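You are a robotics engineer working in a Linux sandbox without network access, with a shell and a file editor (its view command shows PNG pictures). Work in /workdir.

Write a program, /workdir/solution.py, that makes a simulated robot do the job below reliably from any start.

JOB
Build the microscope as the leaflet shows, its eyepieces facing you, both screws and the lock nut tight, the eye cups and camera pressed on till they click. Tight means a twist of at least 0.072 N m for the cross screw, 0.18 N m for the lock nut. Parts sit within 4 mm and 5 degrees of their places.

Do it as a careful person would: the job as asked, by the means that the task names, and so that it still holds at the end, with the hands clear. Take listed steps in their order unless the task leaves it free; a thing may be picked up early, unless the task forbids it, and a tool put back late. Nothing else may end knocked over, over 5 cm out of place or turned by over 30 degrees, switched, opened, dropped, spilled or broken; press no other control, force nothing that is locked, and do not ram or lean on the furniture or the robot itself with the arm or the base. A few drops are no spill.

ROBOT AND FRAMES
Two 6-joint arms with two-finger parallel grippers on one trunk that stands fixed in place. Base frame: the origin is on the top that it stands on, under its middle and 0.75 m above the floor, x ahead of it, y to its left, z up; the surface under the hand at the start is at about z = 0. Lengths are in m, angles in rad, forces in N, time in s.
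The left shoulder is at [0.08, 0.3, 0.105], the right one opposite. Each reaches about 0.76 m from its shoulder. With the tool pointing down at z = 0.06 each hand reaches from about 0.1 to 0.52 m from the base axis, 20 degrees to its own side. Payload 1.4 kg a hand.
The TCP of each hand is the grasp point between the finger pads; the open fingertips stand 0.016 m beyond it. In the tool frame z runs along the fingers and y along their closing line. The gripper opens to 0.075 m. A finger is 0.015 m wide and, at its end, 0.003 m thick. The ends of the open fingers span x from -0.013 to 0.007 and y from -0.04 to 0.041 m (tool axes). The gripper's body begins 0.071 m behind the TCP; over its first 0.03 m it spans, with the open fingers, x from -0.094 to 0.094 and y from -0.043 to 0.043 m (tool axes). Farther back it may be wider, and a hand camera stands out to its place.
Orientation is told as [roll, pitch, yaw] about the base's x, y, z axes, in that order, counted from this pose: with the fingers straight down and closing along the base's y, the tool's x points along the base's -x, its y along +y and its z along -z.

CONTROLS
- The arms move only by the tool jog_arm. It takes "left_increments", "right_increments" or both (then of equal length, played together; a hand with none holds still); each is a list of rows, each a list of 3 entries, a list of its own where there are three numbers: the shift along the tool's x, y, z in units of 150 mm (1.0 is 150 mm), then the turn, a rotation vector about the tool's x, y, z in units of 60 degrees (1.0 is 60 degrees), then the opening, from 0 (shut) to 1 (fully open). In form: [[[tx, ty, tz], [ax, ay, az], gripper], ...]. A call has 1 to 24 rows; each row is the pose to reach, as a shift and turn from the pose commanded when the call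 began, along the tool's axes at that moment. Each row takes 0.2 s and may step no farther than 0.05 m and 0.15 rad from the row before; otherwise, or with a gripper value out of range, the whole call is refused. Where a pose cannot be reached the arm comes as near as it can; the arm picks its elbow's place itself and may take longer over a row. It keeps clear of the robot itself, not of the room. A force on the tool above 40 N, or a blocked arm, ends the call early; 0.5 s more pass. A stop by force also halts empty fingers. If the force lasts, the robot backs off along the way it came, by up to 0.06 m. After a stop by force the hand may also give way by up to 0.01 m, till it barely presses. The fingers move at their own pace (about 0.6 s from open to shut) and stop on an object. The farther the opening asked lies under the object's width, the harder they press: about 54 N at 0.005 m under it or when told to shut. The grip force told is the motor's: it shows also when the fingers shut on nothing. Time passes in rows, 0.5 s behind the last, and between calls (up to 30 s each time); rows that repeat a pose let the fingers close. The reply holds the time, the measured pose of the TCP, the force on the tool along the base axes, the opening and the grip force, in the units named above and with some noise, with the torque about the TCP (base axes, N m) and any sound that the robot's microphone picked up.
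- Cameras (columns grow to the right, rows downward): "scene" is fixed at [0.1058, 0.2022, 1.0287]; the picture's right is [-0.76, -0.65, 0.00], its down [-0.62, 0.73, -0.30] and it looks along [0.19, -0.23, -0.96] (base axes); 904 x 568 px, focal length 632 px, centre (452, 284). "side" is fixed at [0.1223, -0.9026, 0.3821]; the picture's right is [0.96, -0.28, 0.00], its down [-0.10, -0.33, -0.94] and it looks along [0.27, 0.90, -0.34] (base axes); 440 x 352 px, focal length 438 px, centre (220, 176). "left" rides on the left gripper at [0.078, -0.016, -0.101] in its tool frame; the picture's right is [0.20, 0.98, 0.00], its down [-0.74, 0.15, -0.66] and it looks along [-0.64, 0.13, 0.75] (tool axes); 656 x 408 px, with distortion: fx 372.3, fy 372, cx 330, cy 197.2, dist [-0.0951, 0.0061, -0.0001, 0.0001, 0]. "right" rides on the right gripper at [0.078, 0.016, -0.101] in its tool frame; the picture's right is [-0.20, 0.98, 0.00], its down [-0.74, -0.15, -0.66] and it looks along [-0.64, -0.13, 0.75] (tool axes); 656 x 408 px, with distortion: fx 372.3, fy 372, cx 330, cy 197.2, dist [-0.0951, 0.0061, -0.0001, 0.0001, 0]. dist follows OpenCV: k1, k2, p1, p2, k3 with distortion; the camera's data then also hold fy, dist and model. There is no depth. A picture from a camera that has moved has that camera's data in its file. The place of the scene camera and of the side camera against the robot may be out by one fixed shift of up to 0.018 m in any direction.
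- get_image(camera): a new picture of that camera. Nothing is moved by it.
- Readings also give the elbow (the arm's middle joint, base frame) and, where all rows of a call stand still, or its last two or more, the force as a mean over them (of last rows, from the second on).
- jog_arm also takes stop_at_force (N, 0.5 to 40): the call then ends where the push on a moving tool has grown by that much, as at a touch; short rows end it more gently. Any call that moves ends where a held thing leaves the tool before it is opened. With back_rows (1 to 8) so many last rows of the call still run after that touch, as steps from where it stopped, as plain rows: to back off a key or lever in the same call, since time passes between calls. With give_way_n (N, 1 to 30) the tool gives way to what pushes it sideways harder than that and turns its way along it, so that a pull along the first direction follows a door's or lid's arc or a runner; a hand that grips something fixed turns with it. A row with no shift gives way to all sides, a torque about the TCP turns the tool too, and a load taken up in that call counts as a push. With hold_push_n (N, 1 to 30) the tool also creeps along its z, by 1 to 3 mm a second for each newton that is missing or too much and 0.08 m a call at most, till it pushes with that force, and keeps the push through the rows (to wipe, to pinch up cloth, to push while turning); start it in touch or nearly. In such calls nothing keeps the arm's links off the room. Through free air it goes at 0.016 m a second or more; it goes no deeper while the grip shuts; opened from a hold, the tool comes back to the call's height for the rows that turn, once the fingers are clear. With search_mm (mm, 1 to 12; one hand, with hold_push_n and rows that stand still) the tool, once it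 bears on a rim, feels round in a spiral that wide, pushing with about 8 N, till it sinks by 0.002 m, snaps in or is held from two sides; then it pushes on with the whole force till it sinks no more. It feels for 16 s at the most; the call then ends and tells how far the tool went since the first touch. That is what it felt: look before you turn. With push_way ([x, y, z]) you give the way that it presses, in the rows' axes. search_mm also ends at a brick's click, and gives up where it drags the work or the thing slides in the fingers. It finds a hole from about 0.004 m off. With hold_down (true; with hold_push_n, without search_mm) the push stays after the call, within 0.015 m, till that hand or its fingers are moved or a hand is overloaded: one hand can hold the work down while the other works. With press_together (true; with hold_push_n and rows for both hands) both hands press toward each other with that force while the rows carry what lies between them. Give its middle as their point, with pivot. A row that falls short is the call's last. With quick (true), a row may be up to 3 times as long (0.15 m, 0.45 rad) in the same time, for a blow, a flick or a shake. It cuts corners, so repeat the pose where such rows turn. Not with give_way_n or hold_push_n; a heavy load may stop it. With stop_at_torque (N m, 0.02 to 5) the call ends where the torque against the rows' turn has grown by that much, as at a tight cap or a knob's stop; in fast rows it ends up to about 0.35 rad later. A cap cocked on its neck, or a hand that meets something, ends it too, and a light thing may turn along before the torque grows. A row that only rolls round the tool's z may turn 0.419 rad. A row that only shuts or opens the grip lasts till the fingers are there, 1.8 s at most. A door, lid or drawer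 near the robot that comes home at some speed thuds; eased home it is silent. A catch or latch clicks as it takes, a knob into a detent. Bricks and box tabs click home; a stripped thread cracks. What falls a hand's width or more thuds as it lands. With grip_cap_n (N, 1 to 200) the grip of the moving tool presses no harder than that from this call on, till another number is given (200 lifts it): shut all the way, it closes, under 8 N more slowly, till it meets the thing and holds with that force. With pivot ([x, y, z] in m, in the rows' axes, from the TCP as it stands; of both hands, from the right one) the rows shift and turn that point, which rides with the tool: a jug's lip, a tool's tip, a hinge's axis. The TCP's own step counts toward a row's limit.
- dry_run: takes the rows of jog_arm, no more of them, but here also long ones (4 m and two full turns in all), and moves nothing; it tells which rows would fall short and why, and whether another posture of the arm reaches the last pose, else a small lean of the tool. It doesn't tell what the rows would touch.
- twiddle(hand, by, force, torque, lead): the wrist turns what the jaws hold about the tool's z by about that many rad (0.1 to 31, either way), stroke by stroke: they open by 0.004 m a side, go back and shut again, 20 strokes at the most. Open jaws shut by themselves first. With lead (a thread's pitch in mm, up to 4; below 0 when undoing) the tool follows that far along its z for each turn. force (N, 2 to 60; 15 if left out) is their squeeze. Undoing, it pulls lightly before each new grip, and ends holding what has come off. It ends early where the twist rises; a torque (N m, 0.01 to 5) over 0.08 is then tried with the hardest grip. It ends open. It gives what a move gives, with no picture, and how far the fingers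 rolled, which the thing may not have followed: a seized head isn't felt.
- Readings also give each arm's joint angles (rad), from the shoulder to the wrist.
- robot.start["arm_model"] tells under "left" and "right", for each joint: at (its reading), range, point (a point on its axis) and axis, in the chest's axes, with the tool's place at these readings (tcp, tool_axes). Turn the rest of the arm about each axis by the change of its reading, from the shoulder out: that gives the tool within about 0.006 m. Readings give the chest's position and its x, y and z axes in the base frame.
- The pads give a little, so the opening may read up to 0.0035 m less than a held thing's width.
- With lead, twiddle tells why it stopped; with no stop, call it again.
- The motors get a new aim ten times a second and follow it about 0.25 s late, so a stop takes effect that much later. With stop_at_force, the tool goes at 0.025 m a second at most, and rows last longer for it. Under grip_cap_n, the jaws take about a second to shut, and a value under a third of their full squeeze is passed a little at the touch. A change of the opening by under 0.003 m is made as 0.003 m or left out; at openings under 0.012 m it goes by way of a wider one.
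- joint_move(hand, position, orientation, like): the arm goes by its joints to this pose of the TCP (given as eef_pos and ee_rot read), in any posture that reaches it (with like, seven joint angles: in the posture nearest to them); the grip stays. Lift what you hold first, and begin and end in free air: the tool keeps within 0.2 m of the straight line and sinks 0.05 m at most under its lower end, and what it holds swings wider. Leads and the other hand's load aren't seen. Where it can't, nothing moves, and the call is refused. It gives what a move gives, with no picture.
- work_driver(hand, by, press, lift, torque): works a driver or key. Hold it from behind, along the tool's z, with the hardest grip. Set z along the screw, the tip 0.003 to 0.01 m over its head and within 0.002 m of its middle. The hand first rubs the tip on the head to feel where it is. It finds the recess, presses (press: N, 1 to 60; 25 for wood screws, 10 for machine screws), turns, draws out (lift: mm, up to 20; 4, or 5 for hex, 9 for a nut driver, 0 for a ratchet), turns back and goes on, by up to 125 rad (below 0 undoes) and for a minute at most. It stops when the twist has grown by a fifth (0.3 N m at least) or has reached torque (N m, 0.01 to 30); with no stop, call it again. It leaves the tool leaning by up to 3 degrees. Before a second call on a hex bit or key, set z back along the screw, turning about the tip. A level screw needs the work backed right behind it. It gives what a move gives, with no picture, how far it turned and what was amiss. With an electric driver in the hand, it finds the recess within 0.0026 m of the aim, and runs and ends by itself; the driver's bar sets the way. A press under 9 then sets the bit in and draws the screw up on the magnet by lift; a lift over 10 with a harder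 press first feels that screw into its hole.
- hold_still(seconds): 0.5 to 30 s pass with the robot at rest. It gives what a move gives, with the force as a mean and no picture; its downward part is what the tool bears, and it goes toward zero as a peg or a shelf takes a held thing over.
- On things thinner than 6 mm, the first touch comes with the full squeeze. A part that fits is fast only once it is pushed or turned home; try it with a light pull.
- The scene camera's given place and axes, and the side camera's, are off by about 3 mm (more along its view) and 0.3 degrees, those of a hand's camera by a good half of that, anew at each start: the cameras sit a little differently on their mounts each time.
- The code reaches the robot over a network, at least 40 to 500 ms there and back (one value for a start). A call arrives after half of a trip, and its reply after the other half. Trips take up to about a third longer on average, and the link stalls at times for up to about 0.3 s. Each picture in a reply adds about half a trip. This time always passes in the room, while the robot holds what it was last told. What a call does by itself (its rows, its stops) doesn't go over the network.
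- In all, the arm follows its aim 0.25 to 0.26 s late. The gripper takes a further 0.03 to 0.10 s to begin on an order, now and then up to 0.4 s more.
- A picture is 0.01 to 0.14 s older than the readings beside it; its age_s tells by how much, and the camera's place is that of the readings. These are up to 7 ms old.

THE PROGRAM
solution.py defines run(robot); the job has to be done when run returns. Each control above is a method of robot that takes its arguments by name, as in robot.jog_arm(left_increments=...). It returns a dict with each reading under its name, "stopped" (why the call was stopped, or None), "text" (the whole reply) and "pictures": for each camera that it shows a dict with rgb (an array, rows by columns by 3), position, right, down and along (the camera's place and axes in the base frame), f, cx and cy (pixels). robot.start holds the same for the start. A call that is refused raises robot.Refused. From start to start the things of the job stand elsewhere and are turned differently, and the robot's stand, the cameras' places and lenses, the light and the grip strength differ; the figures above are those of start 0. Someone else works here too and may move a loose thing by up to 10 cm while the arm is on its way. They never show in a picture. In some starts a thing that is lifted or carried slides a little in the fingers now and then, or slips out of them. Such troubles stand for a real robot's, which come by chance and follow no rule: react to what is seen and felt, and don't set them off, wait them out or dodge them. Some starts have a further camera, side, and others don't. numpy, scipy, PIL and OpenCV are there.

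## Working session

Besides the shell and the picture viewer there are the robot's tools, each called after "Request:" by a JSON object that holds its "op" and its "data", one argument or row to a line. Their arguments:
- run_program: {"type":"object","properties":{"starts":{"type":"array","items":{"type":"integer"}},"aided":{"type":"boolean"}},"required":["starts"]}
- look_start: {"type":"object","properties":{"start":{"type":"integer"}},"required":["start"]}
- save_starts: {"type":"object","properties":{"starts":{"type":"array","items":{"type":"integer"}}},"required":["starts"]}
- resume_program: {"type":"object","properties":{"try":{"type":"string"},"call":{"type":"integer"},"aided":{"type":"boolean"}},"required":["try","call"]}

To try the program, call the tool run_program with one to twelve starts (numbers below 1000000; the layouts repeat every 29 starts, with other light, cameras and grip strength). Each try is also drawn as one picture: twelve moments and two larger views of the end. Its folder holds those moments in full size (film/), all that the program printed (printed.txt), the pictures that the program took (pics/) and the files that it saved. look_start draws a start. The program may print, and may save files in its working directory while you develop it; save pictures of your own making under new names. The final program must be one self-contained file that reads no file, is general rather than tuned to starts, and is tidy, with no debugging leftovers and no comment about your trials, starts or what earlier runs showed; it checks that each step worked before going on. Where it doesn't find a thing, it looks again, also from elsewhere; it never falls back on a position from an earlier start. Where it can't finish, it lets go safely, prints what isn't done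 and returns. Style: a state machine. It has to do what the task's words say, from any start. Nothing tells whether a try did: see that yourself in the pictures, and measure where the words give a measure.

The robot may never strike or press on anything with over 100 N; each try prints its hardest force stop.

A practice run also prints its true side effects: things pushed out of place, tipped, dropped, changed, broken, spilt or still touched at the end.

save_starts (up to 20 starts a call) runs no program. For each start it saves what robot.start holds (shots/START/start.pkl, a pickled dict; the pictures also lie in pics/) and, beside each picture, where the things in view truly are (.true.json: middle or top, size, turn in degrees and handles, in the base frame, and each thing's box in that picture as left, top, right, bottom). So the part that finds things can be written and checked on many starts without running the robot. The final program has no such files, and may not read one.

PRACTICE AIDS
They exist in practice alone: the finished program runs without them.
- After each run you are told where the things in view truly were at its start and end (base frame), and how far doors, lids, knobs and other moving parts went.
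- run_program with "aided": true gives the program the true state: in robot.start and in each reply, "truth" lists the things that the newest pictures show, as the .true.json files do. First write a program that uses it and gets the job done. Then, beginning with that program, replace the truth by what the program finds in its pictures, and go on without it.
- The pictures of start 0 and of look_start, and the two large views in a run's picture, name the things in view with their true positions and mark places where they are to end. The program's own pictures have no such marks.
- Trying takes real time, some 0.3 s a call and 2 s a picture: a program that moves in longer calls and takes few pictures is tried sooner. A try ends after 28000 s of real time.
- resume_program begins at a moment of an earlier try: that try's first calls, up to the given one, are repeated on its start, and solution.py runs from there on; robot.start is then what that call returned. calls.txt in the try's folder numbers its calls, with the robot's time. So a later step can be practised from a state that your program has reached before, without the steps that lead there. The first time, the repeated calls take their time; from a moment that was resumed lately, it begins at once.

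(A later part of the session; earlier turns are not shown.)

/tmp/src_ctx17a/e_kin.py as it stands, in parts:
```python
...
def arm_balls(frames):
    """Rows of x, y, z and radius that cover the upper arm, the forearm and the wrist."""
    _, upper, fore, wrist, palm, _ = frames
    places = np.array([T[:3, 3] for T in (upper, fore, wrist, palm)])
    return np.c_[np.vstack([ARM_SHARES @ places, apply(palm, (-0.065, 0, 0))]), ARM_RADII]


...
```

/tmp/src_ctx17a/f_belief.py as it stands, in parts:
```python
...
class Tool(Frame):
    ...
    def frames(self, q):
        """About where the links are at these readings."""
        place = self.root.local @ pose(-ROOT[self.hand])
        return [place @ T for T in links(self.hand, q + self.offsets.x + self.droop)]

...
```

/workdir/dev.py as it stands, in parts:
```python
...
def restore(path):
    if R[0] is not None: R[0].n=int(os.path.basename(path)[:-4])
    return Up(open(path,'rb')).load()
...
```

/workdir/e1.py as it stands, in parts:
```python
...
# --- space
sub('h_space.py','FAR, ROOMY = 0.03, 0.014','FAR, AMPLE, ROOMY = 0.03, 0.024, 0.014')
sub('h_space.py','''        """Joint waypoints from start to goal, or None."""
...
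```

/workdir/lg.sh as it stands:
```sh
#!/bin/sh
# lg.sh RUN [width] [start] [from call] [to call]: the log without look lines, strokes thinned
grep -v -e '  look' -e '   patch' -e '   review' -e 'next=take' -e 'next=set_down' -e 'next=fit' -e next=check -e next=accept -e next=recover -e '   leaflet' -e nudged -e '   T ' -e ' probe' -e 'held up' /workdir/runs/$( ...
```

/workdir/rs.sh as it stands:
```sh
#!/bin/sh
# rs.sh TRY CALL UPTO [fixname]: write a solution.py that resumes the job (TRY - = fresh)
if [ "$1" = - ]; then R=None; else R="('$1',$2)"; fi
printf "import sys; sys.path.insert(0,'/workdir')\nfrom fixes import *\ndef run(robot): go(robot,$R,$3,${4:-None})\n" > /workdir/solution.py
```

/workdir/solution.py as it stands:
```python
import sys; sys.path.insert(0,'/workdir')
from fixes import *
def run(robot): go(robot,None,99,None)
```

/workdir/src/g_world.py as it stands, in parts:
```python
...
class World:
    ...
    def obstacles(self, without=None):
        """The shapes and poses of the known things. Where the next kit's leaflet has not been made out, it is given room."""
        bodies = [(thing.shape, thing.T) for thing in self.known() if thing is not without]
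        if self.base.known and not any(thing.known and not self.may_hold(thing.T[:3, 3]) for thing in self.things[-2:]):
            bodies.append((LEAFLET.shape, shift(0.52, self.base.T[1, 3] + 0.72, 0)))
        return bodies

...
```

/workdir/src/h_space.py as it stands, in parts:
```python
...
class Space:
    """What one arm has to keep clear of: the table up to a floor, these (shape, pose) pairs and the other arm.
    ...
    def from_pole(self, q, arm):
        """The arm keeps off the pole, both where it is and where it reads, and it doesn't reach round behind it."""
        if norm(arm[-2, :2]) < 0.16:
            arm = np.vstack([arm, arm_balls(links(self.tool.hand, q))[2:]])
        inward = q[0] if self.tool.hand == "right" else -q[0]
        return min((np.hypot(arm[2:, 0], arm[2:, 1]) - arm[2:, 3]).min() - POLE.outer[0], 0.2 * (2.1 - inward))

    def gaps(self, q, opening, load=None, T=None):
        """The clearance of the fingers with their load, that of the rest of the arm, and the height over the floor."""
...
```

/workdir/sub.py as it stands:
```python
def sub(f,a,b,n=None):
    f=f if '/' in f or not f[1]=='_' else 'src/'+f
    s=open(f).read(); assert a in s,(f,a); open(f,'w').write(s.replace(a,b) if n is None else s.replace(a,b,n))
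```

```bash
cd /workdir && cp -r src /tmp/src_ctx18a && (OMP_NUM_THREADS=1 python3 t50.py a > /tmp/a.txt 2>&1 &) ; (OMP_NUM_THREADS=1 python3 t50.py b > /tmp/b.txt 2>&1 &); cat src/i_plan.py
```

```text
from h_space import *
# ---------------------------------------------------------------------------------------------
# Choosing grips, and places on the table to change them.

STANDOFFS = (40 * MM, 55 * MM, 70 * MM)
BODY_GAP, JOINT_GAP = 4 * MM, 0.07
EASY_PLACE = np.array([0.35, -0.3, 0])
LOW_POINTS = np.array([(x * MM, y * MM, z * MM, 1) for x, z in ((7, 16), (-6, 16), (-94, -59), (90, -100)) for y in (3, -3)]).T


class Stance:
    """A hand at a part: the part's pose, the grip, the way and length by which the open hand comes and goes, and its poses."""

    def __init__(self, hand, T, grip, way, standoff, opening, poses, cost):
        self.hand, self.T, self.grip, self.way, self.standoff, self.opening, self.poses = hand, T, grip, way, standoff, opening, poses
        self.cost = cost + grip.cost + 0.15 * (hand == "left")

    def against(self, thing):
        """The same stance, taken as a grip on this thing in its present pose."""
        stance = copy.copy(self)
        stance.grip, stance.T = self.grip.shifted(inv(thing.T) @ self.T @ self.grip.T), thing.T
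        return stance


def cheapest(options):
    return sorted(filter(None, options), key=lambda option: option.cost)


def is_sound(kind, grip):
    """Whether nothing but the pads meets the part."""
    balls = moved(grip.T, hand_balls("right", grip.width + 2.5 * MM))
    d = kind.shape.distance(balls[:, :3]) - balls[:, 3] * (balls[:, 3] > 5 * MM)
    return d.min() > 0 and d[2 * len(FINGER):].min() > BODY_GAP


@functools.lru_cache(None)
def sound_grips(kind):
    return [grip for grip in kind.grips if is_sound(kind, grip)]


@functools.lru_cache(None)
def steep_grips(kind):
    """Further grips for a part that has fallen over: from any side, higher or lower, and with the ends of the fingers too."""
    grips = []
    for grip, rise in itertools.product(kind.grips, np.array([0, 2.5, -3, -10]) * MM):
        pad = apply(grip.T, grip.spot + (0, grip.width / 2, 0)) + UP * rise
        if not grip.lean and np.abs(grip.T[:2, 1]).max() > 0.99 and kind.shape.distance(pad[None])[0] < 0.6 * MM:
            for lean, way, depth in itertools.product((39, 45, 51, 70, 90, 110, 129, 135, 141), (1, -1), {grip.spot[2], 14 * MM}):
                spot = np.array([grip.spot[0], 0, depth])
                grips.append(grip.shifted(shift(0, 0, rise) @ grip.T @ pose(grip.spot) @ ry(way * lean * DEG) @ pose(-spot),
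                                          spot=spot, lean=lean, cost=grip.cost + 0.1 + 60 * (depth - grip.spot[2]) + 20 * abs(rise)))
    return [grip for grip in grips if is_sound(kind, grip)]


@functools.lru_cache(None)
def table_grips(kind, rest=0, fallen=False):
    """The sound grips in which the hand keeps off the table while the part lies on it in one of its rests."""
    def keeps_off(T, width):
        balls = moved(T, hand_balls("right", width + 7 * MM))
        heights = balls[:, 2] - balls[:, 3]
        return heights.min() > kind.gap and heights[2 * len(FINGER):].min() > BODY_GAP + 0.5 * MM
    return [grip for grip in sound_grips(kind) + (steep_grips(kind) if fallen else [])
            if any(keeps_off(kind.rests[rest] @ turn @ grip.T, grip.width) for turn in kind.turns)]


def skewed(grip):
    turns = [np.array([x, 0, z]) * DEG for x in (-12, -6, 0, 6, 12) for z in (-12, -6, 0, 6, 12) if 0 < math.hypot(x, z) < 14]
    return [grip.shifted(grip.T @ about(grip.spot, nudge(np.r_[0, 0, 0, turn])), squared=grip, cost=grip.cost + 3 * norm(turn)) for turn in turns]


@functools.lru_cache(None)
def tip_grips(kind):
    """Finely graded grips that hold a part near its top or its edge, with the very ends of the fingers, some of them askew."""
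    grips = []
    for grip in sound_grips(kind):
        pad, axis = apply(grip.T, grip.spot + (0, grip.width / 2, 0)), grip.axis if kind.folds else np.eye(4)
        along = np.cross(grip.T[:3, 1], UP) * 12 * MM
        rises = [0.0] + [z for z in (3 * MM, 6 * MM) if kind.shape.distance((pad + UP * (z + 3 * MM))[None])[0] < 1 * MM][-1:]
        if axis is None:
            moves = [pose(along * s) for s in (0, 1, -1) if not s or kind.shape.distance((pad + 1.3 * s * along)[None])[0] < 1 * MM]
        else:
            moves = [axis @ rz(angle * DEG) @ inv(axis) for angle in (-10, 0, 10)]
        for rise, move, lean, depth in itertools.product(rises, moves, (-3, 0, 3) if grip.lean < 30 else (-2, 0, 2), (13 * MM, 15.5 * MM)):
            spot = np.array([grip.spot[0], 0, max(depth, grip.spot[2])])
            grips.append(grip.shifted(shift(0, 0, rise) @ move @ grip.T @ pose(grip.spot) @ ry(lean * DEG) @ pose(-spot),
                                      spot=spot, cost=grip.cost + 100 * (depth - 13 * MM)))
            if not grip.squash and not lean and depth < 15 * MM and norm(move - np.eye(4)) < 1e-9:
                grips += skewed(grips[-1])
    return grips


class Planner:
    """Plans the handling of one thing, which is to be set down in one of its rests if at all.

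    The things in ignored count as taken away, the bodies in added as standing there too."""

    BODY_GAP, ARRIVAL_GAP, LENIENCE = BODY_GAP, 7 * MM, 0.0

    def __init__(self, world, thing, ignored=(), added=(), rest=0):
        self.world, self.thing, self.kind, self.rest = world, thing, thing.kind, rest
        self.others = [(t.shape, t.T) for t in world.known() if t is not thing and t not in ignored] + list(added)
        self.spaces = {hand: Space(world, hand, self.others, True, 0.0, self.LENIENCE) for hand in HANDS}
        self.grips = sound_grips(self.kind)

    def strain(self, hand, T):
        """What a tool pose costs the joints; infinite where they don't reach it."""
        q = self.world.tools[hand].rough_joints(T)
        room = joint_room(q)
        if room < JOINT_GAP or self.world.refuses(hand, q):
            return math.inf
        return 0.03 / room + 0.1 * abs(q[4]) + 0.05 * abs(q[5]) + 0.2 * max(1.1 - q[2], 0)

    def near(self, hand, T):
        return norm(apply(T, self.kind.shape.centre) - ROOT[hand]) < 0.76 + self.kind.shape.radius

    def crowding(self, hand, poses, opening, margin=-math.inf):
        """What the nearness of things costs along these tool poses; infinite where the hand meets one."""
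        space, worst = self.spaces[hand], 0.0
        for T in poses:
            q = space.tool.rough_joints(T)
            if joint_room(q) < JOINT_GAP - 0.03:
                return math.inf
            finger, body, _ = space.gaps(q, opening, T=T)
            if finger < max(self.kind.gap, margin) or body < max(self.BODY_GAP, margin):
                return math.inf
            worst = max(worst, 0.3 * MM / (finger - self.kind.gap + 0.8 * MM) + 3 * MM / body)
        return worst

    def allows(self, stance, poses):
        """Whether the open hand of a stance reaches these tool poses and has room there."""
        return all(self.strain(stance.hand, T) < math.inf for T in poses) and self.crowding(stance.hand, poses, stance.opening) < math.inf

    def reaches(self, hand, T, grip, rise):
        """The part's like poses in which a hand reaches a grip over the table, with the strain; the easiest first."""
        poses = T @ np.array(self.kind.turns)
        tips = (poses @ grip.T)[:, 2] @ (LOW_POINTS + np.outer((0, grip.width / 2, 0, 0), np.sign(LOW_POINTS[1])))
        found = []
        for P in poses[tips.min(1) > self.kind.gap - 0.5 * MM]:
            strain = self.strain(hand, P @ grip.T)
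            if strain < math.inf:
                found.append((strain + self.strain(hand, pose(rise) @ P @ grip.T), P))
        return sorted((option for option in found if option[0] < math.inf), key=lambda option: option[0])

    def stance(self, hand, T, grip, rise, options=None):
        """The best way to stand at the part in pose T, from where it can be raised by the vector rise."""
        for strain, P in options or self.reaches(hand, T, grip, rise):
            tool = P @ grip.T
            lifted = [pose(rise * s) @ tool for s in np.linspace(0, 1, int(norm(rise) / 0.02) + 2)]
            cost = self.crowding(hand, lifted, grip.width)
            for gape in (16 * MM, 7 * MM) if cost < math.inf else ():
                opening = min(grip.width + gape, 75 * MM)
                for way in (-tool[:3, 2], unit(UP - tool[:3, 2]), UP):
                    standoff, poses, coming = self.approach(hand, P, tool, way, opening)
                    if coming < math.inf:
                        return Stance(hand, P, grip, way, standoff, opening, lifted + poses, strain / 2 + max(cost, coming) + 2 * MM / gape)
        return None

    def approach(self, hand, P, tool, way, opening):
        """The length, poses and cost of a straight way from the part to where the open hand has room to arrive."""
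        def gap(X):
            balls = moved(inv(P) @ X, hand_balls(hand, opening))
            return (self.kind.shape.distance(balls[:, :3]) - balls[:, 3]).min()

        for standoff in STANDOFFS:
            poses = [pose(way * standoff * s) @ tool for s in (0, 0.3, 0.6, 1)]
            if gap(poses[-1]) > 11 * MM:
                cost = self.crowding(hand, poses, opening) if all(gap(X) > 1.5 * MM for X in poses[:-1]) else math.inf
                if cost == math.inf or self.crowding(hand, poses[-1:], opening, self.ARRIVAL_GAP) < math.inf:
                    return standoff, poses, cost
        return 0.0, [], math.inf

    def picks(self, hand, T, grips, most, rise=UP * HOVER):
        """Up to so many stances from which the part in pose T can be lifted, the best first."""
        found = []
        reached = [(grip, self.reaches(hand, T, grip, rise)) for grip in grips if self.near(hand, T)]
        for grip, options in sorted((r for r in reached if r[1]), key=lambda r: r[0].cost + r[1][0][0] / 2):
            found += filter(None, [self.stance(hand, T, grip, rise, options)])
            if len(found) == most:
                break
        return cheapest(found)

    def all_picks(self):
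        grips = table_grips(self.kind, self.rest, self.thing.fallen)
        return cheapest(s for hand in HANDS for s in self.picks(hand, self.thing.T, grips, 8, self.thing.rise))

    def in_place(self):
        """The stances at a part that is only to be turned or pressed where it sits."""
        return cheapest(s for hand in HANDS for s in self.picks(hand, self.thing.T, self.grips, 16, UP * MM))

    def blindness(self, stance, step):
        """How unsure the hand's camera leaves the end of a part that hangs over its seat."""
        T = stance.T @ shift(0, 0, step.depth - step.short + 4 * MM)
        tool, picture = T @ stance.grip.T, self.world.blank(stance.hand, stance.grip.width)
        back = inv(tool @ MOUNT[stance.hand])
        bodies = [(self.kind.shape, T)] + [(t.shape, t.T) for t in self.world.built()]
        seen, firmness = [(shape, back @ X) for shape, X in bodies], np.zeros((2, 6, 6))
        for k, (shape, X) in enumerate(seen):
            if picture.may_show(apply(X, shape.centre), shape.radius):
                edges = Edges(picture, seen, k)
                J = edges.jacobian(picture, X) @ adjoint(inv(bodies[k][1]) @ T)
                firmness[min(k, 1)] += (J.T * edges.weight * edges.plain) @ J * 0.2
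        A = adjoint(inv(T) @ tool)
        priors = [A @ spread(metres, degrees) @ A.T for metres, degrees in ((1 * MM, 2), (2 * MM, 0.5))]
        doubt = sum(np.linalg.inv(np.linalg.inv(P) + H) for P, H in zip(priors, firmness))
        return math.sqrt(doubt[0, 0] + doubt[1, 1])

    def fittings(self, hand, seat, step, grips):
        """The stances at which the part can be brought home to its seat, the best first."""
        rise = seat[:3, 2] * (step.depth - step.short + HOVER)
        found = list(filter(None, [self.stance(hand, seat @ shift(0, 0, step.short), grip, rise) for grip in grips if self.near(hand, seat)]))
        for stance in found:
            stance.blind = self.blindness(stance, step)
            sight = unit((stance.grip.T @ MOUNT[hand])[:3, 3] - UP * step.depth)
            stance.cost += stance.blind / MM + 3 * max(0.4 - sight[2], 0)
        return cheapest(found)

    def spots(self, near):
        """Free places on the table, the nearest to a point and the roomiest first."""
        size = min(self.kind.shape.high[:2] - self.kind.shape.centre[:2])
        points = self.world.table.clear_points(size + 0.015)
        away = np.min([np.linalg.norm(points[:, :2] - root[:2], axis=1) for root in ROOT.values()], 0)
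        points = points[(away > 0.17) & (away < 0.57)]
        balls = np.c_[points[:, :2], np.full(len(points), 0.08), np.zeros(len(points))]
        room = np.full(len(points), 0.09)
        for shape, T in self.others + ROBOT:
            for z in (0.004, 0.03):
                balls[:, 2] = z
                room = np.minimum(room, shape.distance(apply(inv(T), balls[:, :3])) + (0.0 if shape.high[2] > 0.03 else 0.01))
        order = np.argsort(np.linalg.norm(points[:, :2] - near[:2], axis=1) - 3 * room)
        spots = []
        for p in points[order[room[order] > size + 0.02]]:
            if all(norm(p - other) > 0.035 for other in spots):
                spots.append(p)
        return spots

    def rests(self, spot):
        """The poses in which the part can stand on a spot with room round it."""
        rest = self.kind.rests[self.rest]
        poses = [self.kind.laid(rest, spot, k * math.pi / 6) for k in range(12 if rest[2, 2] < 0.9 else 12 // (self.kind.folds or 12))]
        return [T for T in poses if self.has_room(T, 0.012)]

    def has_room(self, T, gap):
        skin = np.c_[self.kind.skin, np.zeros(len(self.kind.skin))]
        return (self.spaces["right"].distances(moved(shift(0, 0, 0.02) @ T, skin)).min() > gap
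                and min(shape.distance(apply(inv(X) @ T, self.kind.skin)).min() for shape, X in self.others) > gap)

    def transfer(self, picks, spots, grips=None):
        """An errand that sets the part down on a spot from where it can be taken in its turn, in one of each hand's given grips."""
        future = Planner(self.world, self.thing, added=self.world.coming(self.kind), rest=self.rest)
        grips = grips or dict.fromkeys(HANDS, table_grips(self.kind, 0, self.rest > 0))
        for spot in spots[:120] if picks else ():
            found = []
            for T in future.rests(spot):
                later = next((stance for hand in HANDS for stance in future.picks(hand, T, grips[hand], 1)), None)
                puts = ((pick, self.stance(pick.hand, T, pick.grip.held, UP * HOVER)) for pick in picks if later)
                pick, put = next((pair for pair in puts if pair[1]), (None, None))
                if put:
                    found.append(Errand(self.thing, pick, put, False, later.cost))
            if found:
                return cheapest(found)[0]
        return None


class TightPlanner(Planner):
    """Plans for a thing that no ordinary grip gets at, with little room to spare."""

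    BODY_GAP, ARRIVAL_GAP, LENIENCE = 1.5 * MM, 2 * MM, 5.5 * MM

    def all_picks(self):
        T, rise = self.thing.T, self.thing.rise
        options = [(self.crowding(hand, [P @ grip.T], grip.width + 7 * MM) + grip.cost + strain / 4, hand, grip, (strain, P))
                   for hand in HANDS if self.near(hand, T) for grip in tip_grips(self.kind) for strain, P in self.reaches(hand, T, grip, rise)]
        stances = (self.stance(hand, T, grip, rise, [option]) for cost, hand, grip, option in sorted(options, key=lambda option: option[0])
                   if cost < math.inf and is_sound(self.kind, grip.held))
        return cheapest(itertools.islice(filter(None, stances), 12))


class HookPlanner(Planner):
    """Plans for a ring that lies too far out for any grip: the shut fingertips bear on it and draw it toward the arm.

    They go to its far edge if they can. Drawn by its near edge it may tumble, which brings it nearer too."""

    def all_picks(self):
        skin, middle = apply(self.thing.T, self.kind.skin), apply(self.thing.T, self.kind.shape.centre)
        top = skin[skin[:, 2] > skin[:, 2].max() - 2 * MM] - middle * (1, 1, 0)
        for far in (True, False) if self.kind is CUP else ():
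            stances = []
            for hand, turn in itertools.product(HANDS, np.arange(-30, 31, 2.5)):
                heading = shift(*middle[:2], top[:, 2].max()) @ rz(math.atan2(*(middle - ROOT[hand])[1::-1]) + turn * DEG)
                tip = heading @ (shift((top @ heading[:3, 0]).max() + 2 * MM, 0, 0.5 * MM) if far else mm(-2, 0, -4))
                pull = max([-0.05 * (heading @ rz(veer * DEG))[:3, 0] for veer in (0, -25, 25)], key=self.gain)
                if all(self.has_room(pose(pull * s) @ self.thing.T, 3 * MM) for s in (0.5, 1.1)):
                    stances += [self.hook(hand, tip, lean, roll, pull) for lean in (52, 56, 60, 62) for roll in (90, -90, 75, -75)]
            if any(stances):
                return cheapest(stances)
        return []

    def hook(self, hand, tip, lean, roll, pull):
        T, tool, way = self.thing.T, tip @ ry(-lean * DEG) @ DOWN @ rz(roll * DEG) @ pose(-FINGERTIP), unit(UP - 0.6 * tip[:3, 0])
        poses = [pose(pull * s + way * back) @ tool for s, back in ((0, 0.03), (0, 0), (0.25, 0), (0.5, 0), (1, 0), (1, 0.03))]
        cost = sum(self.strain(hand, X) for X in poses[:2])
        if cost < math.inf:
            cost += self.crowding(hand, poses, 0.0)
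        return Stance(hand, T, self.grips[0].shifted(inv(T) @ tool, width=0.0, pull=pull), way, 0.03, 0.0, poses, cost) if cost < math.inf else None

    def gain(self, pull):
        """How near to an arm and how far from the other things a pull brings the ring."""
        place = self.thing.T[:3, 3] + pull + UP * 0.02
        room = min(shape.distance(apply(inv(T), place[None]))[0] for shape, T in self.others)
        return min(room, 0.07) - min(norm(place - root) for root in ROOT.values())

    def transfer(self, picks, spots, grips=None):
        return next((Errand(self.thing, pick, pick, False) for pick in picks), None)


class Errand:
    """A thing to pick up, and the stance in which it is fitted or else set down."""

    def __init__(self, thing, pick, goal, fits, cost=0.0):
        self.thing, self.pick, self.goal, self.fits, self.cost = thing, pick, goal, fits, pick.cost + goal.cost + cost


class Fetching:
    """Chooses the next errand for a step: the fitting itself, a change of grip, or clearing something away."""

    def __init__(self, world, step, carrier):
        self.world, self.step, self.seat = world, step, carrier.T @ step.seat
        self.loose = world.movable()
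        self.planners = [Planner(world, thing) for thing in self.loose if thing.kind is step.kind]

    def fittings(self, planner):
        return cheapest(s for hand in HANDS for s in planner.fittings(hand, self.seat, self.step, table_grips(planner.kind)))

    def direct(self, planner, fittings):
        goals = {(s.hand, s.grip): s for s in fittings}
        return cheapest(Errand(planner.thing, pick, goals[hand, pick.grip], True) for hand in HANDS
                        for pick in planner.picks(hand, planner.thing.T, [s.grip for s in fittings if s.hand == hand], 6, planner.thing.rise))

    def regrip(self, planner, onward):
        spots = planner.spots((planner.thing.T[:3, 3] + self.world.base.T[:3, 3]) / 2)
        return cheapest([planner.transfer(planner.all_picks, spots, {hand: [s.grip for s in onward if s.hand == hand] for hand in HANDS})])

    def errand(self, choosy):
        """A choosy search changes the grip where that gives a clearly better fitting."""
        fittings = [self.fittings(planner) for planner in self.planners]
        if not any(fittings):
            return clearing(self.world, self.fittings(Planner(self.world, self.planners[0].thing, self.loose)))
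        for slack in (0.6, math.inf) if choosy else (math.inf,):
            for way in (self.direct, self.regrip):
                found = cheapest(errand for planner, options in zip(self.planners, fittings) if options
                                 for errand in way(planner, [s for s in options if s.cost < options[0].cost + slack]))
                if found:
                    return found[0]
        return next(filter(None, (rescue(self.world, planner.thing) for planner in self.planners)), None)


def stays_in_reach(world, thing):
    """Whether a hand will still get at a thing when the microscope has been built up to it."""
    planner = Planner(world, thing, world.movable(), world.coming(thing.kind))
    return any(planner.picks(hand, thing.T, planner.grips, 1) for hand in HANDS)


def rescue(world, thing):
    """An errand that brings a thing from an awkward place to an easier one, or that makes room for doing so.

    The best place is one where the right hand can take it from straight above. What can't be stood up at once is first laid on its side."""
    upright = {"right": [grip for grip in sound_grips(thing.kind) if (thing.kind.rests[0] @ grip.T)[2, 2] < -0.98], "left": []}
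    sides = [(Planner, k) for k, rest in enumerate(thing.rests) if k and abs(rest[2, 2]) < 0.9]
    for method, rest in [(Planner, 0), *sides, (TightPlanner, 0), (HookPlanner, 0)]:
        planner = method(world, thing, rest=rest)
        spots = [p for p in planner.spots((thing.T[:3, 3] + EASY_PLACE) / 2) if norm(p - thing.T[:3, 3]) > 0.05]
        errand = (not rest and planner.transfer(planner.all_picks, spots, upright) or planner.transfer(planner.all_picks, spots)
                  or clearing(world, method(world, thing, world.movable(), rest=rest).all_picks, [thing]))
        if errand:
            return errand
    return None


def turning_stance(world, thing, angle):
    """A stance from which a part can be turned in its seat: at the part itself, or at an eye cup on it."""
    riders = [t for t in world.built() if t.parent is thing]
    later = Planner(world, thing, riders)
    for handle in [t for t in riders if t.kind is CUP] + [thing]:
        for stance in Planner(world, handle).in_place():
            stance = stance.against(thing)
            poses = [thing.T @ rz(angle * s) @ inv(thing.T) @ X for s in (0.5, 1.1) for X in stance.poses[-4::3]]
            if (handle is thing or abs(stance.grip.T[0, 1]) > 0.8) and later.allows(stance, poses):
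                return stance
    return None


def clearing(world, stances, kept=(), depth=2):
    """An errand that takes a part out of the way of one of these stances."""
    options = []
    for stance in stances:
        tool = world.tools[stance.hand]
        balls = np.vstack([tool.balls(tool.rough_joints(T), stance.opening) for T in stance.poses])
        things = [t for t in world.movable() if t not in kept and touches(t, balls, BODY_GAP)]
        if things:
            options.append((len(things) + 0.5 * stance.cost, things, balls))
    for _, things, balls in sorted(options, key=lambda option: option[0])[:4]:
        errand = removal(world, things, balls, kept, depth)
        if errand:
            return errand
    return None


def touches(thing, balls, gap):
    return (thing.shape.distance(apply(inv(thing.T), balls[:, :3])) - balls[:, 3]).min() < gap


def removal(world, things, balls, kept=(), depth=2):
    """An errand that moves one of these things to where it is clear of the balls, or that makes room for doing so."""
    for thing in things:
        planner, size = Planner(world, thing), thing.shape.radius + 0.02
        low = np.vstack([balls[balls[:, 2] - balls[:, 3] < thing.shape.high[2] + 0.02][::5], (*world.base.T[:3, 3], 0.15)])
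        spots = [p for p in planner.spots(thing.T[:3, 3]) if (np.linalg.norm(low[:, :2] - p[:2], axis=1) - low[:, 3]).min() > size]
        errand = planner.transfer(planner.all_picks, spots)
        if errand:
            return errand
    for thing in things if depth else ():
        errand = clearing(world, Planner(world, thing, world.movable()).all_picks, [*kept, thing], depth - 1)
        if errand:
            return errand
    return None
```

```bash
cd /workdir && ls runs/082_start1024 | head -20; grep -il "lean\|touch" runs/082_start1024/*.txt runs/082_start1024/*.json 2>/dev/null; ./lg.sh 82 200 1024 30 200 | head -60
```

```text
calls.txt
ck
film
film.png
log.txt
o
pics
printed.txt
solution.py
runs/082_start1024/log.txt
37 == stage disc next=plan t=112 cpu=28
37 == stage disc next=fetch t=112 cpu=28
37 errand stage disc stage disc True r c0.6 l0 w60 h-148 z18 r c1.1 l0 w60 h-149 z18 b0.4 [0.289 -0.0902]
44 grip stage disc 0.0583 [0.3 0.5 0.7|-0.0 -0.3 -0.1]
47 load stage disc 0.9101 [-0.5 -0.1 -0.7|-0.0 0.6 -0.0]
68 hover [-2.7 0.1 6.0|-0.1 4.0 -0.1] [0.2 0.2 0.2|0.2 0.2 0.5] [1.2 0.3 -1.6]
70 dipped [-2.1 0.1 2.9|-0.1 4.9 -0.1] [3.2 2.5 5.5]
74 result 0.705 143.2 [1.0 -1.1 1.6|-0.5 -0.5 -0.0] [0.3 0.3 0.4|0.6 0.6 0.1]
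76 result 0.9305 57.85 [0.8 -0.8 0.5|0.0 0.0 -0.0] [0.2 0.2 0.2|0.3 0.3 0.1]
76 == left clip next=plan t=156 cpu=31
76 == left clip next=fetch t=156 cpu=31
76 errand left clip stage clip True r c0.9 l33 w12 h-33 z24 r c2.0 l33 w12 h90 z24 b1.1 [0.315 -0.0453]
85 grip stage clip 0.0103 [0.3 -0.1 0.2|0.2 0.0 0.2]
89 load stage clip 0.932 [0.7 -1.1 -0.2|-5.1 -3.3 -8.8]
100 hover [0.1 0.0 13.9|0.1 0.4 0.1] [0.6 0.2 0.3|0.6 0.4 0.3] [-1.5 -1.1 -0.9]
102 seen [-0.6 0.4 -7.3|0.2 -0.1 -0.1] [-2.7 -1.5 -0.9] 8.25
104 seen [-0.7 -0.0 -11.2|0.0 -0.2 0.0] [1.6 -0.3 7.5] 2.5
109 result 0.85 83.85 [-0.1 -0.1 -0.2|-0.3 0.2 0.4] [0.9 0.4 0.5|0.9 0.7 0.5]
109 == right clip next=plan t=199 cpu=37
109 == right clip next=fetch t=199 cpu=37
109 errand right clip stage clip False r c1.2 l0 w12 h-4 z27 r c0.4 l0 w12 h0 z27 [0.239 -0.25]
116    ! right hand out of reach, approached as far as the arm can: row 3 (row 3: the arm would meet the robot's body; short by 0.004 m and 0.0 rad)
117    ! right hand out of reach, approached as far as the arm can: row 1 (row 1: the arm would meet the robot's body; short by 0.004 m and 0.0 rad)
118 TROUBLE the hand does not come to the stage clip
118 == right clip next=plan t=221 cpu=46
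118 == right clip next=fetch t=221 cpu=46
118 errand right clip stage clip False r c1.3 l10 w12 h-42^ z27 r c0.6 l10 w12 h90^ z27 [0.225 -0.264]
120    ! right hand out of reach, approached as far as the arm can: row 11 (row 11: the arm would meet the robot's body; short by 0.003 m and 0.035 rad) / the right forearm leant on something, up to 9
121    ! the right forearm leant on something, up to 8 N
121 TROUBLE the right arm was stopped on its way
121 == right clip next=plan t=238 cpu=54
121 == right clip next=fetch t=238 cpu=54
121 errand right clip stage clip False r c1.0 l27 w12 h-54^ z26 r c1.1 l27 w12 h-110^ z26 [0.237 -0.243]
121 TROUBLE the right arm finds no free path
121 == right clip next=plan t=238 cpu=64
121 == right clip next=fetch t=238 cpu=64
121 errand right clip stage clip False r c1.4 l20 w12 h-47^ z26 r c0.8 l20 w12 h-90^ z26 [0.232 -0.238]
121 TROUBLE the right arm finds no free path
121 == right clip next=plan t=238 cpu=73
121 == right clip next=fetch t=238 cpu=73
121 errand right clip stage clip False r c1.6 l20 w12 h-66^ z26 r c0.9 l20 w12 h-90^ z26 [0.237 -0.243]
121 TROUBLE the right arm finds no free path
121 == right clip next=plan t=238 cpu=82
121 == right clip next=fetch t=238 cpu=82
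121 errand right clip stage clip False r c1.6 l10 w12 h-64^ z27 r c0.8 l10 w12 h-150^ z27 [0.237 -0.257]
127 grip stage clip 0.0101 [0.5 0.1 0.1|0.2 0.3 0.2]
131 load stage clip [0.1 0.3 -1.3|-0.0 -0.9 6.4]
134 put stage clip [-0.4 -0.9 -0.1|-0.1 -0.1 -0.1]
138 == right clip next=plan t=293 cpu=90
138 == right clip next=fetch t=293 cpu=90
138 errand right clip stage clip True r c0.8 l10 w12 h-179^ z26 r c1.6 l10 w12 h145^ z26 b0.7 [0.31 -0.138]
145 grip stage clip 0.0103 [0.2 0.2 -0.2|0.1 -0.3 -0.4]
149 load stage clip 0.6805 [0.7 0.0 -1.0|0.5 -0.9 -3.9]
170 hover [0.2 0.0 13.5|0.2 0.0 -0.0] [0.3 0.2 0.3|0.8 1.3 0.3] [3 0.4 0.6]
172 seen [0.1 -0.1 -6.6|0.5 0.4 0.2] [0.5 -0.1 1.8] 8.25
174 seen [0.0 0.1 -10.3|0.4 0.3 0.0] [4.5 0.5 5.5] 2.5
179 result 0.8341 93.03 [-0.0 0.0 0.6|0.2 0.4 0.3] [0.4 0.3 0.8|1.0 1.5 0.5]
179 == column next=plan t=336 cpu=94
179 == column next=stage t=336 cpu=94
179 == column next=fetch t=336 cpu=95
```

```bash
cd /workdir && grep -h "leant" runs/0[678]*/log.txt | sed -E 's/.*(the (left|right) [a-z ]+ leant[^/]*).*/\1/' | sed -E 's/[0-9]+ N/N/' | sort | uniq -c; grep -c "leant" runs/0[678]*/log.txt | grep -v ':0'; grep leant runs/082_start1024/log.txt | cut -c1-330; cat > t102.py <<'E'
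from dev import *
np.set_printoptions(precision=3,suppress=True)
for n in (109,118,121,128):
    job=restore('/workdir/runs/082_start1024/ck/%d.pkl'%n); w=job.world; t=w.tools['right']
    sp=Space(w,'right',w.obstacles())
    fr=t.frames(t.q); arm=arm_balls(fr)
    print(n,t.q,sp.gaps(t.q,t.width),sp.from_pole(t.q,arm),t.T[:3,3],[x.T[:3,3] for x in w.things if x.kind is CLIP])
    print(np.c_[arm,np.hypot(arm[:,0],arm[:,1])-arm[:,3]-0.025][np.argsort(np.hypot(arm[:,0],arm[:,1])-arm[:,3])[:3]])
E
python3 t102.py; sed -n 1,127p src/e_kin.py
```

```text
      1 the left forearm leant on something, up to N
      3 the right forearm leant on something, up to N
runs/068_start43/log.txt:1
runs/082_start1024/log.txt:2
runs/082_start1029/log.txt:1
120    ! right hand out of reach, approached as far as the arm can: row 11 (row 11: the arm would meet the robot's body; short by 0.003 m and 0.035 rad) / the right forearm leant on something, up to 9 N
121    ! the right forearm leant on something, up to 8 N
109 [ 0.659  0.054  1.992  0.704  0.336 -0.65 ] (np.float64(0.02953955825871236), np.float64(0.03), np.float64(0.057488009247877905)) 0.19529735828616016 [ 0.314 -0.07   0.074] [array([ 0.016, -0.186,  0.   ]), array([ 0.315, -0.045,  0.018])]
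[[ 0.155 -0.228  0.348  0.055  0.195]
 [ 0.187 -0.203  0.339  0.055  0.196]
 [ 0.122 -0.252  0.358  0.055  0.2  ]]
118 [ 1.967 -0.372  2.339  1.208 -0.089  0.472] (np.float64(0.03), np.float64(0.0035544471887087245), np.float64(0.05232860422136529)) 0.015482410364774622 [ 0.01  -0.185  0.07 ] [array([ 0.016, -0.186,  0.   ]), array([ 0.315, -0.045,  0.018])]
[[-0.029 -0.08   0.232  0.045  0.015]
 [-0.007 -0.137  0.309  0.055  0.057]
 [-0.006 -0.139  0.272  0.045  0.069]]
121 [ 2.001 -0.341  2.085  1.478 -0.033  0.371] (np.float64(0.03), np.float64(0.016937537365677303), np.float64(0.11477234923616679)) 0.016937537365677303 [ 0.001 -0.191  0.132] [array([ 0.016, -0.186,  0.   ]), array([ 0.315, -0.045,  0.018])]
[[-0.04  -0.077  0.288  0.045  0.017]
 [-0.018 -0.13   0.368  0.055  0.051]
 [-0.016 -0.133  0.331  0.045  0.064]]
128 [ 2.113 -0.185  2.364  1.16   0.017 -0.525] (np.float64(-0.0014383621997463873), np.float64(-0.0026015263806529634), np.float64(0.02572553197090515)) -0.0026015263806529634 [ 0.016 -0.184  0.043] [array([ 0.016, -0.188,  0.016]), array([ 0.315, -0.045,  0.018])]
[[-0.07  -0.079  0.184  0.045  0.035]
 [-0.046 -0.12   0.27   0.055  0.048]
 [-0.042 -0.127  0.234  0.045  0.063]]
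from d_picture import *
# ---------------------------------------------------------------------------------------------
# The arms' kinematics. Joints: azimuth, shoulder, elbow, wrist pitch, wrist yaw, roll.

HANDS = ("right", "left")
OTHER = {"right": "left", "left": "right"}
ROOT = {"right": np.array([0.06, -0.3, 0.105]), "left": np.array([0.06, 0.3, 0.105])}
UPPER_ARM, FOREARM, WRIST, HAND, HAND_OFFSET, SHOULDER_OFFSET = 0.264, 0.2522, 0.0739, 0.1666, 0.044, 0.02
ELBOW_BEND = 0.2402
JOINT_LOW = np.array([-2.5, -1.0, 0.45, -1.5359, -1.5359, -2.0595])
JOINT_HIGH = np.array([2.5, 2.0595, 2.75, 1.5359, 1.5359, 2.0595])
STIFFNESS = np.array([80, 80, 80, 10, 10, 10])
MOUNT = {"right": nudge([0.0777, 0.0161, -0.101, -0.5147, -0.633, 1.690])}
MOUNT["left"] = np.diag([1, -1, 1, 1]) @ MOUNT["right"] @ np.diag([-1, 1, 1, 1])


def links(hand, q):
    """The frames of the turret, upper arm, forearm, wrist link, hand and tool."""
    turret = pose(ROOT[hand]) @ rz(q[0])
    upper = turret @ shift(SHOULDER_OFFSET, 0, 0) @ ry(q[1])
    fore = upper @ shift(0, 0, UPPER_ARM) @ ry(q[2] - ELBOW_BEND)
    wrist = fore @ shift(0, 0, FOREARM) @ ry(q[3] + ELBOW_BEND)
    palm = wrist @ shift(0, 0, WRIST) @ rx(-q[4])
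    return turret, upper, fore, wrist, palm, palm @ rz(q[5]) @ shift(HAND_OFFSET, 0, HAND)


def forward(hand, q):
    return links(hand, q)[5]


def joint_motions(hand, q):
    """The tool's small motion, in its own axes, for a turn of each joint."""
    frames = links(hand, q)
    back = inv(frames[5])
    axes = ((0, 5, 1), (1, 4, 1), (2, 4, 1), (3, 4, 1), (4, 3, -1), (4, 5, 1))
    return np.stack([sign * adjoint(back @ frames[link])[:, axis] for link, axis, sign in axes], 1)


def wrist_place(hand, T):
    return T[:3, 3] - HAND * T[:3, 2] - HAND_OFFSET * T[:3, 0] - ROOT[hand]


def wrist_azimuth(hand, T):
    return math.atan2(*wrist_place(hand, T)[1::-1])


def inverse(hand, T):
    """The joint angles for a tool pose, or None where it is too far."""
    x, y, z = wrist_place(hand, T)
    azimuth = math.atan2(y, x)
    local = rz(-azimuth) @ T
    yaw = math.asin(max(-1.0, min(1.0, local[1, 2])))
    pitch = wrap(math.atan2(local[0, 2], local[2, 2]) - 2.5) + 2.5
    r, h = math.hypot(x, y) - SHOULDER_OFFSET - WRIST * math.sin(pitch), z - WRIST * math.cos(pitch)
    cosine = (r * r + h * h - UPPER_ARM ** 2 - FOREARM ** 2) / (2 * UPPER_ARM * FOREARM)
    if abs(cosine) > 1:
        return None
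    bend = math.acos(cosine)
    shoulder = math.atan2(r, h) - math.atan2(FOREARM * math.sin(bend), UPPER_ARM + FOREARM * cosine)
    rolled = rx(yaw) @ ry(-pitch) @ local
    elbow = bend + ELBOW_BEND
    return np.array([azimuth, shoulder, elbow, pitch - shoulder - elbow, yaw, math.atan2(rolled[1, 0], rolled[0, 0])])


def joint_room(q):
    """How far the joints are from their nearest limit."""
    return -1.0 if q is None else float(min((q - JOINT_LOW).min(), (JOINT_HIGH - q).min()))


def told_pose(reply, hand):
    roll, pitch, yaw = reply[hand + "_ee_rot"]
    return pose(reply[hand + "_eef_pos"]) @ rz(yaw) @ ry(pitch) @ rx(roll) @ DOWN


def finger_hulls(hand, opening):
    """Convex pieces of the gripper that the hand's camera sees, in the tool frame."""
    tip = [(7.5, 0, 16), (7.5, 2.5, 16), (-6, 0, 17), (-6, 2.5, 17), (7.5, 6.3, -10), (7.5, 0.5, -10), (-24, 0, -10)]
    blade = [(7.5, 6.3, -10), (7.5, 0.5, -10), (-24, 0, -10), (-60, 0, -52), (7, 3, -52), (6.5, 24, -49),
             (6, 24.2, -59), (6, 24, -75), (6, 3, -75), (-60, 0, -75)]
    rack = [(x, y, z) for x in (6.5, -8) for y in (24, -35) for z in (-59.5, -80)]
    rail = [(x, y, z) for x in (3, -45) for y in (-52, 52) for z in (-67, -85)]
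    side = -1 if hand == "right" else 1
    pieces = [(np.array(piece) * MM + [0, opening / 2, 0]) * [1, s, 1] for piece in (tip, blade) for s in (1, -1)]
    return pieces + [(np.array(rack) * MM + [0, opening / 2, 0]) * [1, side, 1], np.array(rail) * MM]


def grid(xs, ys, zs):
    return np.stack(np.meshgrid(xs, ys, zs), -1).reshape(-1, 3)


def finger_points():
    """Points over the finger on the side of +y, its inner face at y = 0."""
    points = []
    for z in (16, 12, 7, 1, -6, -14, -23, -32, -41, -50, -59):
        back, thick = np.interp(-z, (-16, 58), (-6, -94)), np.interp(-z, (-16, 50), (3, 24))
        xs = np.linspace(7, back, max(int((7 - back) / (5 if z > -10 else 9)), 2) + 1)
        points += [(x, 0, z) for x in xs] + [(x, thick, z) for x in xs]
    return np.array(points) * MM


def hand_balls(hand, opening):
    """Rows of x, y, z and radius for the two fingers, then for the rest of the hand, in the tool frame."""
    finger = np.c_[FINGER + (0, opening / 2, 0), np.maximum(-FINGER[:, 2], 0) * 0.03]
    return np.vstack([finger, finger * (1, -1, 1, 1), PALM[hand]])


def palm_balls(hand):
    """Rows of x, y, z and radius that cover the gripper's body and its camera, in the tool frame."""
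    side = 1 if hand == "right" else -1
    rail = [(*p, 10) for p in grid(np.linspace(-84, -3, 7), np.linspace(-43, 43, 7), (-69, -80))]
    motor = [(-44, 0, z, 36) for z in (-105, -130, -155)]
    camera = [(x, 16 * side, z, r) for x, z, r in ((78, -101, 17), (85, -109, 17), (58, -110, 11), (42, -112, 11), (26, -112, 11), (10, -112, 11))]
    return np.array(rail + motor + camera) * MM


def arm_balls(frames):
    """Rows of x, y, z and radius that cover the upper arm, the forearm and the wrist."""
    _, upper, fore, wrist, palm, _ = frames
    places = np.array([T[:3, 3] for T in (upper, fore, wrist, palm)])
    return np.c_[np.vstack([ARM_SHARES @ places, apply(palm, (-0.065, 0, 0))]), ARM_RADII]


FINGER = finger_points()
FINGERTIP, TIP_CORNERS = np.array([0, 0, 16]) * MM, np.array([(7, 0, 16), (-6, 0, 16)]) * MM
PALM = {hand: palm_balls(hand) for hand in HANDS}
ARM_SHARES = np.array([np.roll((1 - s, s, 0, 0), k) for k, n in enumerate((5, 6, 2)) for s in np.arange(1, n + 1) / n])
ARM_RADII = np.array([0.055] * 11 + [0.045] * 3)
```

```bash
cd /workdir && sleep 500; cat /tmp/a.txt /tmp/b.txt | cut -c1-220
```

```text
59_6 layout 6 built 19 errands 24 missing [] cpu 70 ['turn left 76', 'turn right 48', 'turn right 116']
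59_9 layout 9 built 19 errands 27 missing [] cpu 85 ['turn left 80', 'turn right 48', 'turn right 116']
59_11 layout 11 built 19 errands 24 missing [] cpu 65 ['turn right 48', 'turn right 40', 'turn right 116']
59_13 layout 13 built 19 errands 25 missing [] cpu 79 ['turn left 60', 'turn right 24', 'turn right 116']
63_29 layout 0 built 19 errands 29 missing [] cpu 96 ['turn left 84', 'turn right 24', 'turn right 116']
     errand staging camera ('camera', 'r c0.5 l33 w40 h-151^ z36', 'r c0.5 l33 w40 h-90^ z36', array([ 0.29, -0.26]))
63_31 layout 2 built 19 errands 25 missing [] cpu 74 ['turn left 68', 'turn right 48', 'turn right 116']
59_8 layout 8 built 19 errands 26 missing [] cpu 79 ['turn left 84', 'turn right 48', 'turn right 116']
59_10 layout 10 built 19 errands 24 missing [] cpu 66 ['turn right 28', 'turn right 32', 'turn right 116']
     errand staging short spacer ('short spacer', 'l c0.9 l51 w36 h-53 z24', 'l c0.8 l51 w36 h-30 z24', array([ 0.47, -0.2 ]))
     errand staging camera tube ('camera tube', 'r c0.6 l27 w30 h-165^ z41', 'r c0.4 l27 w30 h-150^ z41', array([ 0.22, -0.22]))
59_12 layout 12 built 19 errands 23 missing [] cpu 57 ['turn right 52', 'turn right 48', 'turn right 116']
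     errand staging eye cup ('eye cup', 'r c0.6 l45 w34 h-20 z21', 'r c0.8 l45 w34 h-20 z21', array([ 0.38, -0.54]))
59_14 layout 14 built 19 errands 26 missing [] cpu 90 ['turn left 84', 'turn right 48', 'turn right 116']
     errand staging camera ('camera', 'r c1.1 l20 w40 h-101^ z43', 'r c0.5 l20 w40 h120^ z43', array([ 0.21, -0.39]))
     TROUBLE the left arm finds no free path
63_30 layout 1 built 19 errands 25 missing [] cpu 64 ['turn right 48', 'turn right 28', 'turn right 116']
63_32 layout 3 built 19 errands 23 missing [] cpu 56 ['turn right 40', 'turn right 28', 'turn right 116']
     errand staging eye cup ('zoom barrel', 'r c0.3 l39 w58 h-30 z82', 'r c0.5 l39 w58 h-75 z82', array([ 0.14, -0.53]))
     errand staging eye cup ('eye cup', 'r c0.6 l45 w34 h-20 z21', 'r c0.6 l45 w34 h-35 z21', array([ 0.36, -0.55]))
63_34 layout 5 built 19 errands 26 missing [] cpu 68 ['turn right 44', 'turn right 44', 'turn right 116']
```

```bash
cd /workdir && python3 - <<'E'
from sub import sub
sub('h_space.py',"- arm[2:, 3]).min() - POLE.outer[0], 0.2","- arm[2:, 3]).min() - POLE.outer[0] - 0.014, 0.2")
E
sleep 560; cat /tmp/a.txt /tmp/b.txt | grep -v "errand staging" | cut -c1-150
```

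```text
59_6 layout 6 built 19 errands 24 missing [] cpu 70 ['turn left 76', 'turn right 48', 'turn right 116']
59_9 layout 9 built 19 errands 27 missing [] cpu 85 ['turn left 80', 'turn right 48', 'turn right 116']
59_11 layout 11 built 19 errands 24 missing [] cpu 65 ['turn right 48', 'turn right 40', 'turn right 116']
59_13 layout 13 built 19 errands 25 missing [] cpu 79 ['turn left 60', 'turn right 24', 'turn right 116']
63_29 layout 0 built 19 errands 29 missing [] cpu 96 ['turn left 84', 'turn right 24', 'turn right 116']
63_31 layout 2 built 19 errands 25 missing [] cpu 74 ['turn left 68', 'turn right 48', 'turn right 116']
63_33 layout 4 built 19 errands 27 missing [] cpu 83 ['turn left 72', 'turn right 76', 'turn right 116']
63_36 layout 7 built 19 errands 27 missing [] cpu 65 ['turn right 48', 'turn right 44', 'turn right 116']
63_45 layout 16 built 19 errands 26 missing [] cpu 72 ['turn left 72', 'turn right 72', 'turn right 116']
63_47 layout 18 built 19 errands 26 missing [] cpu 62 ['turn right 40', 'turn right 28', 'turn right 116']
64_49 layout 20 built 19 errands 27 missing [] cpu 65 ['turn right 44', 'turn right 28', 'turn right 116']
64_51 layout 22 built 19 errands 27 missing [] cpu 76 ['turn left 80', 'turn right 64', 'turn right 116']
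64_53 layout 24 built 19 errands 27 missing [] cpu 69 ['turn left 52', 'turn right 40', 'turn right 116']
64_55 layout 26 built 19 errands 26 missing [] cpu 72 ['turn left 76', 'turn right 60', 'turn right 116']
64_57 layout 28 built 19 errands 25 missing [] cpu 58 ['turn right 48', 'turn right 28', 'turn right 116']
59_8 layout 8 built 19 errands 26 missing [] cpu 79 ['turn left 84', 'turn right 48', 'turn right 116']
59_10 layout 10 built 19 errands 24 missing [] cpu 66 ['turn right 28', 'turn right 32', 'turn right 116']
59_12 layout 12 built 19 errands 23 missing [] cpu 57 ['turn right 52', 'turn right 48', 'turn right 116']
59_14 layout 14 built 19 errands 26 missing [] cpu 90 ['turn left 84', 'turn right 48', 'turn right 116']
     TROUBLE the left arm finds no free path
63_30 layout 1 built 19 errands 25 missing [] cpu 64 ['turn right 48', 'turn right 28', 'turn right 116']
63_32 layout 3 built 19 errands 23 missing [] cpu 56 ['turn right 40', 'turn right 28', 'turn right 116']
63_34 layout 5 built 19 errands 26 missing [] cpu 68 ['turn right 44', 'turn right 44', 'turn right 116']
63_44 layout 15 built 19 errands 24 missing [] cpu 66 ['turn right 52', 'turn right 28', 'turn right 116']
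63_46 layout 17 built 19 errands 31 missing [] cpu 80 ['turn right 68', 'turn right 28', 'turn right 116']
64_48 layout 19 built 19 errands 27 missing [] cpu 63 ['turn right 68', 'turn right 28', 'turn right 116']
64_50 layout 21 built 19 errands 27 missing [] cpu 73 ['turn right 52', 'turn right 28', 'turn right 116']
64_52 layout 23 built 19 errands 27 missing [] cpu 84 ['turn right 56', 'turn right 24', 'turn right 116']
64_54 layout 25 built 19 errands 30 missing [] cpu 77 ['turn left 64', 'turn right 80', 'turn right 116']
64_56 layout 27 built 19 errands 28 missing [] cpu 67 ['turn right 32', 'turn right 32', 'turn right 116']
```

```bash
cd /workdir && (OMP_NUM_THREADS=1 python3 t50.py 59_9 63_29 63_31 63_34 > /tmp/a.txt 2>&1 &) ; OMP_NUM_THREADS=1 python3 t50.py 59_14 63_44 64_50 64_51 > /tmp/b.txt 2>&1; sleep 20; cat /tmp/a.txt /tmp/b.txt | cut -c1-190; du -sh runs; for r in 053 054 055 056 057 058; do rm -rf runs/${r}_*/pics runs/${r}_*/o; done; for r in 060 061 062 065 066 067 068 069 070 071; do rm -rf runs/${r}_*/pics; done; df -h . | tail -1
```

```text
59_9 layout 9 built 19 errands 27 missing [] cpu 86 ['turn left 80', 'turn right 48', 'turn right 116']
63_29 layout 0 built 19 errands 29 missing [] cpu 90 ['turn left 84', 'turn right 24', 'turn right 116']
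     errand staging camera ('camera', 'r c0.5 l33 w40 h-151^ z36', 'r c0.5 l33 w40 h-90^ z36', array([ 0.29, -0.26]))
63_31 layout 2 built 19 errands 25 missing [] cpu 77 ['turn left 68', 'turn right 48', 'turn right 116']
59_14 layout 14 built 19 errands 25 missing [] cpu 79 ['turn left 84', 'turn right 48', 'turn right 116']
     errand staging camera ('camera', 'r c1.2 l10 w40 h-115^ z49', 'r c0.4 l10 w40 h120^ z49', array([ 0.21, -0.39]))
63_44 layout 15 built 19 errands 24 missing [] cpu 61 ['turn right 52', 'turn right 28', 'turn right 116']
     errand staging eye cup ('eye cup', 'r c2.0 l10 w34 h110^ z27', 'r c0.7 l10 w34 h-160^ z27', array([ 0.23, -0.24]))
64_50 layout 21 built 19 errands 27 missing [] cpu 71 ['turn right 52', 'turn right 28', 'turn right 116']
     errand staging camera ('camera', 'r c0.4 l27 w40 h-72 z35', 'r c0.5 l27 w40 h-90 z35', array([ 0.18, -0.42]))
64_51 layout 22 built 19 errands 27 missing [] cpu 88 ['turn left 80', 'turn right 64', 'turn right 116']
     errand staging eye cup ('eye cup', 'r c0.6 l39 w34 h130^ z22', 'r c1.2 l39 w34 h-170^ z22', array([ 0.23, -0.41]))
45G	runs
/dev/vda        252G   40G   42G  49% /
```

```bash
cd /workdir && cp -r src /tmp/src_ctx18b && ./rs.sh - 0 99
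```

```text
(no output)
```

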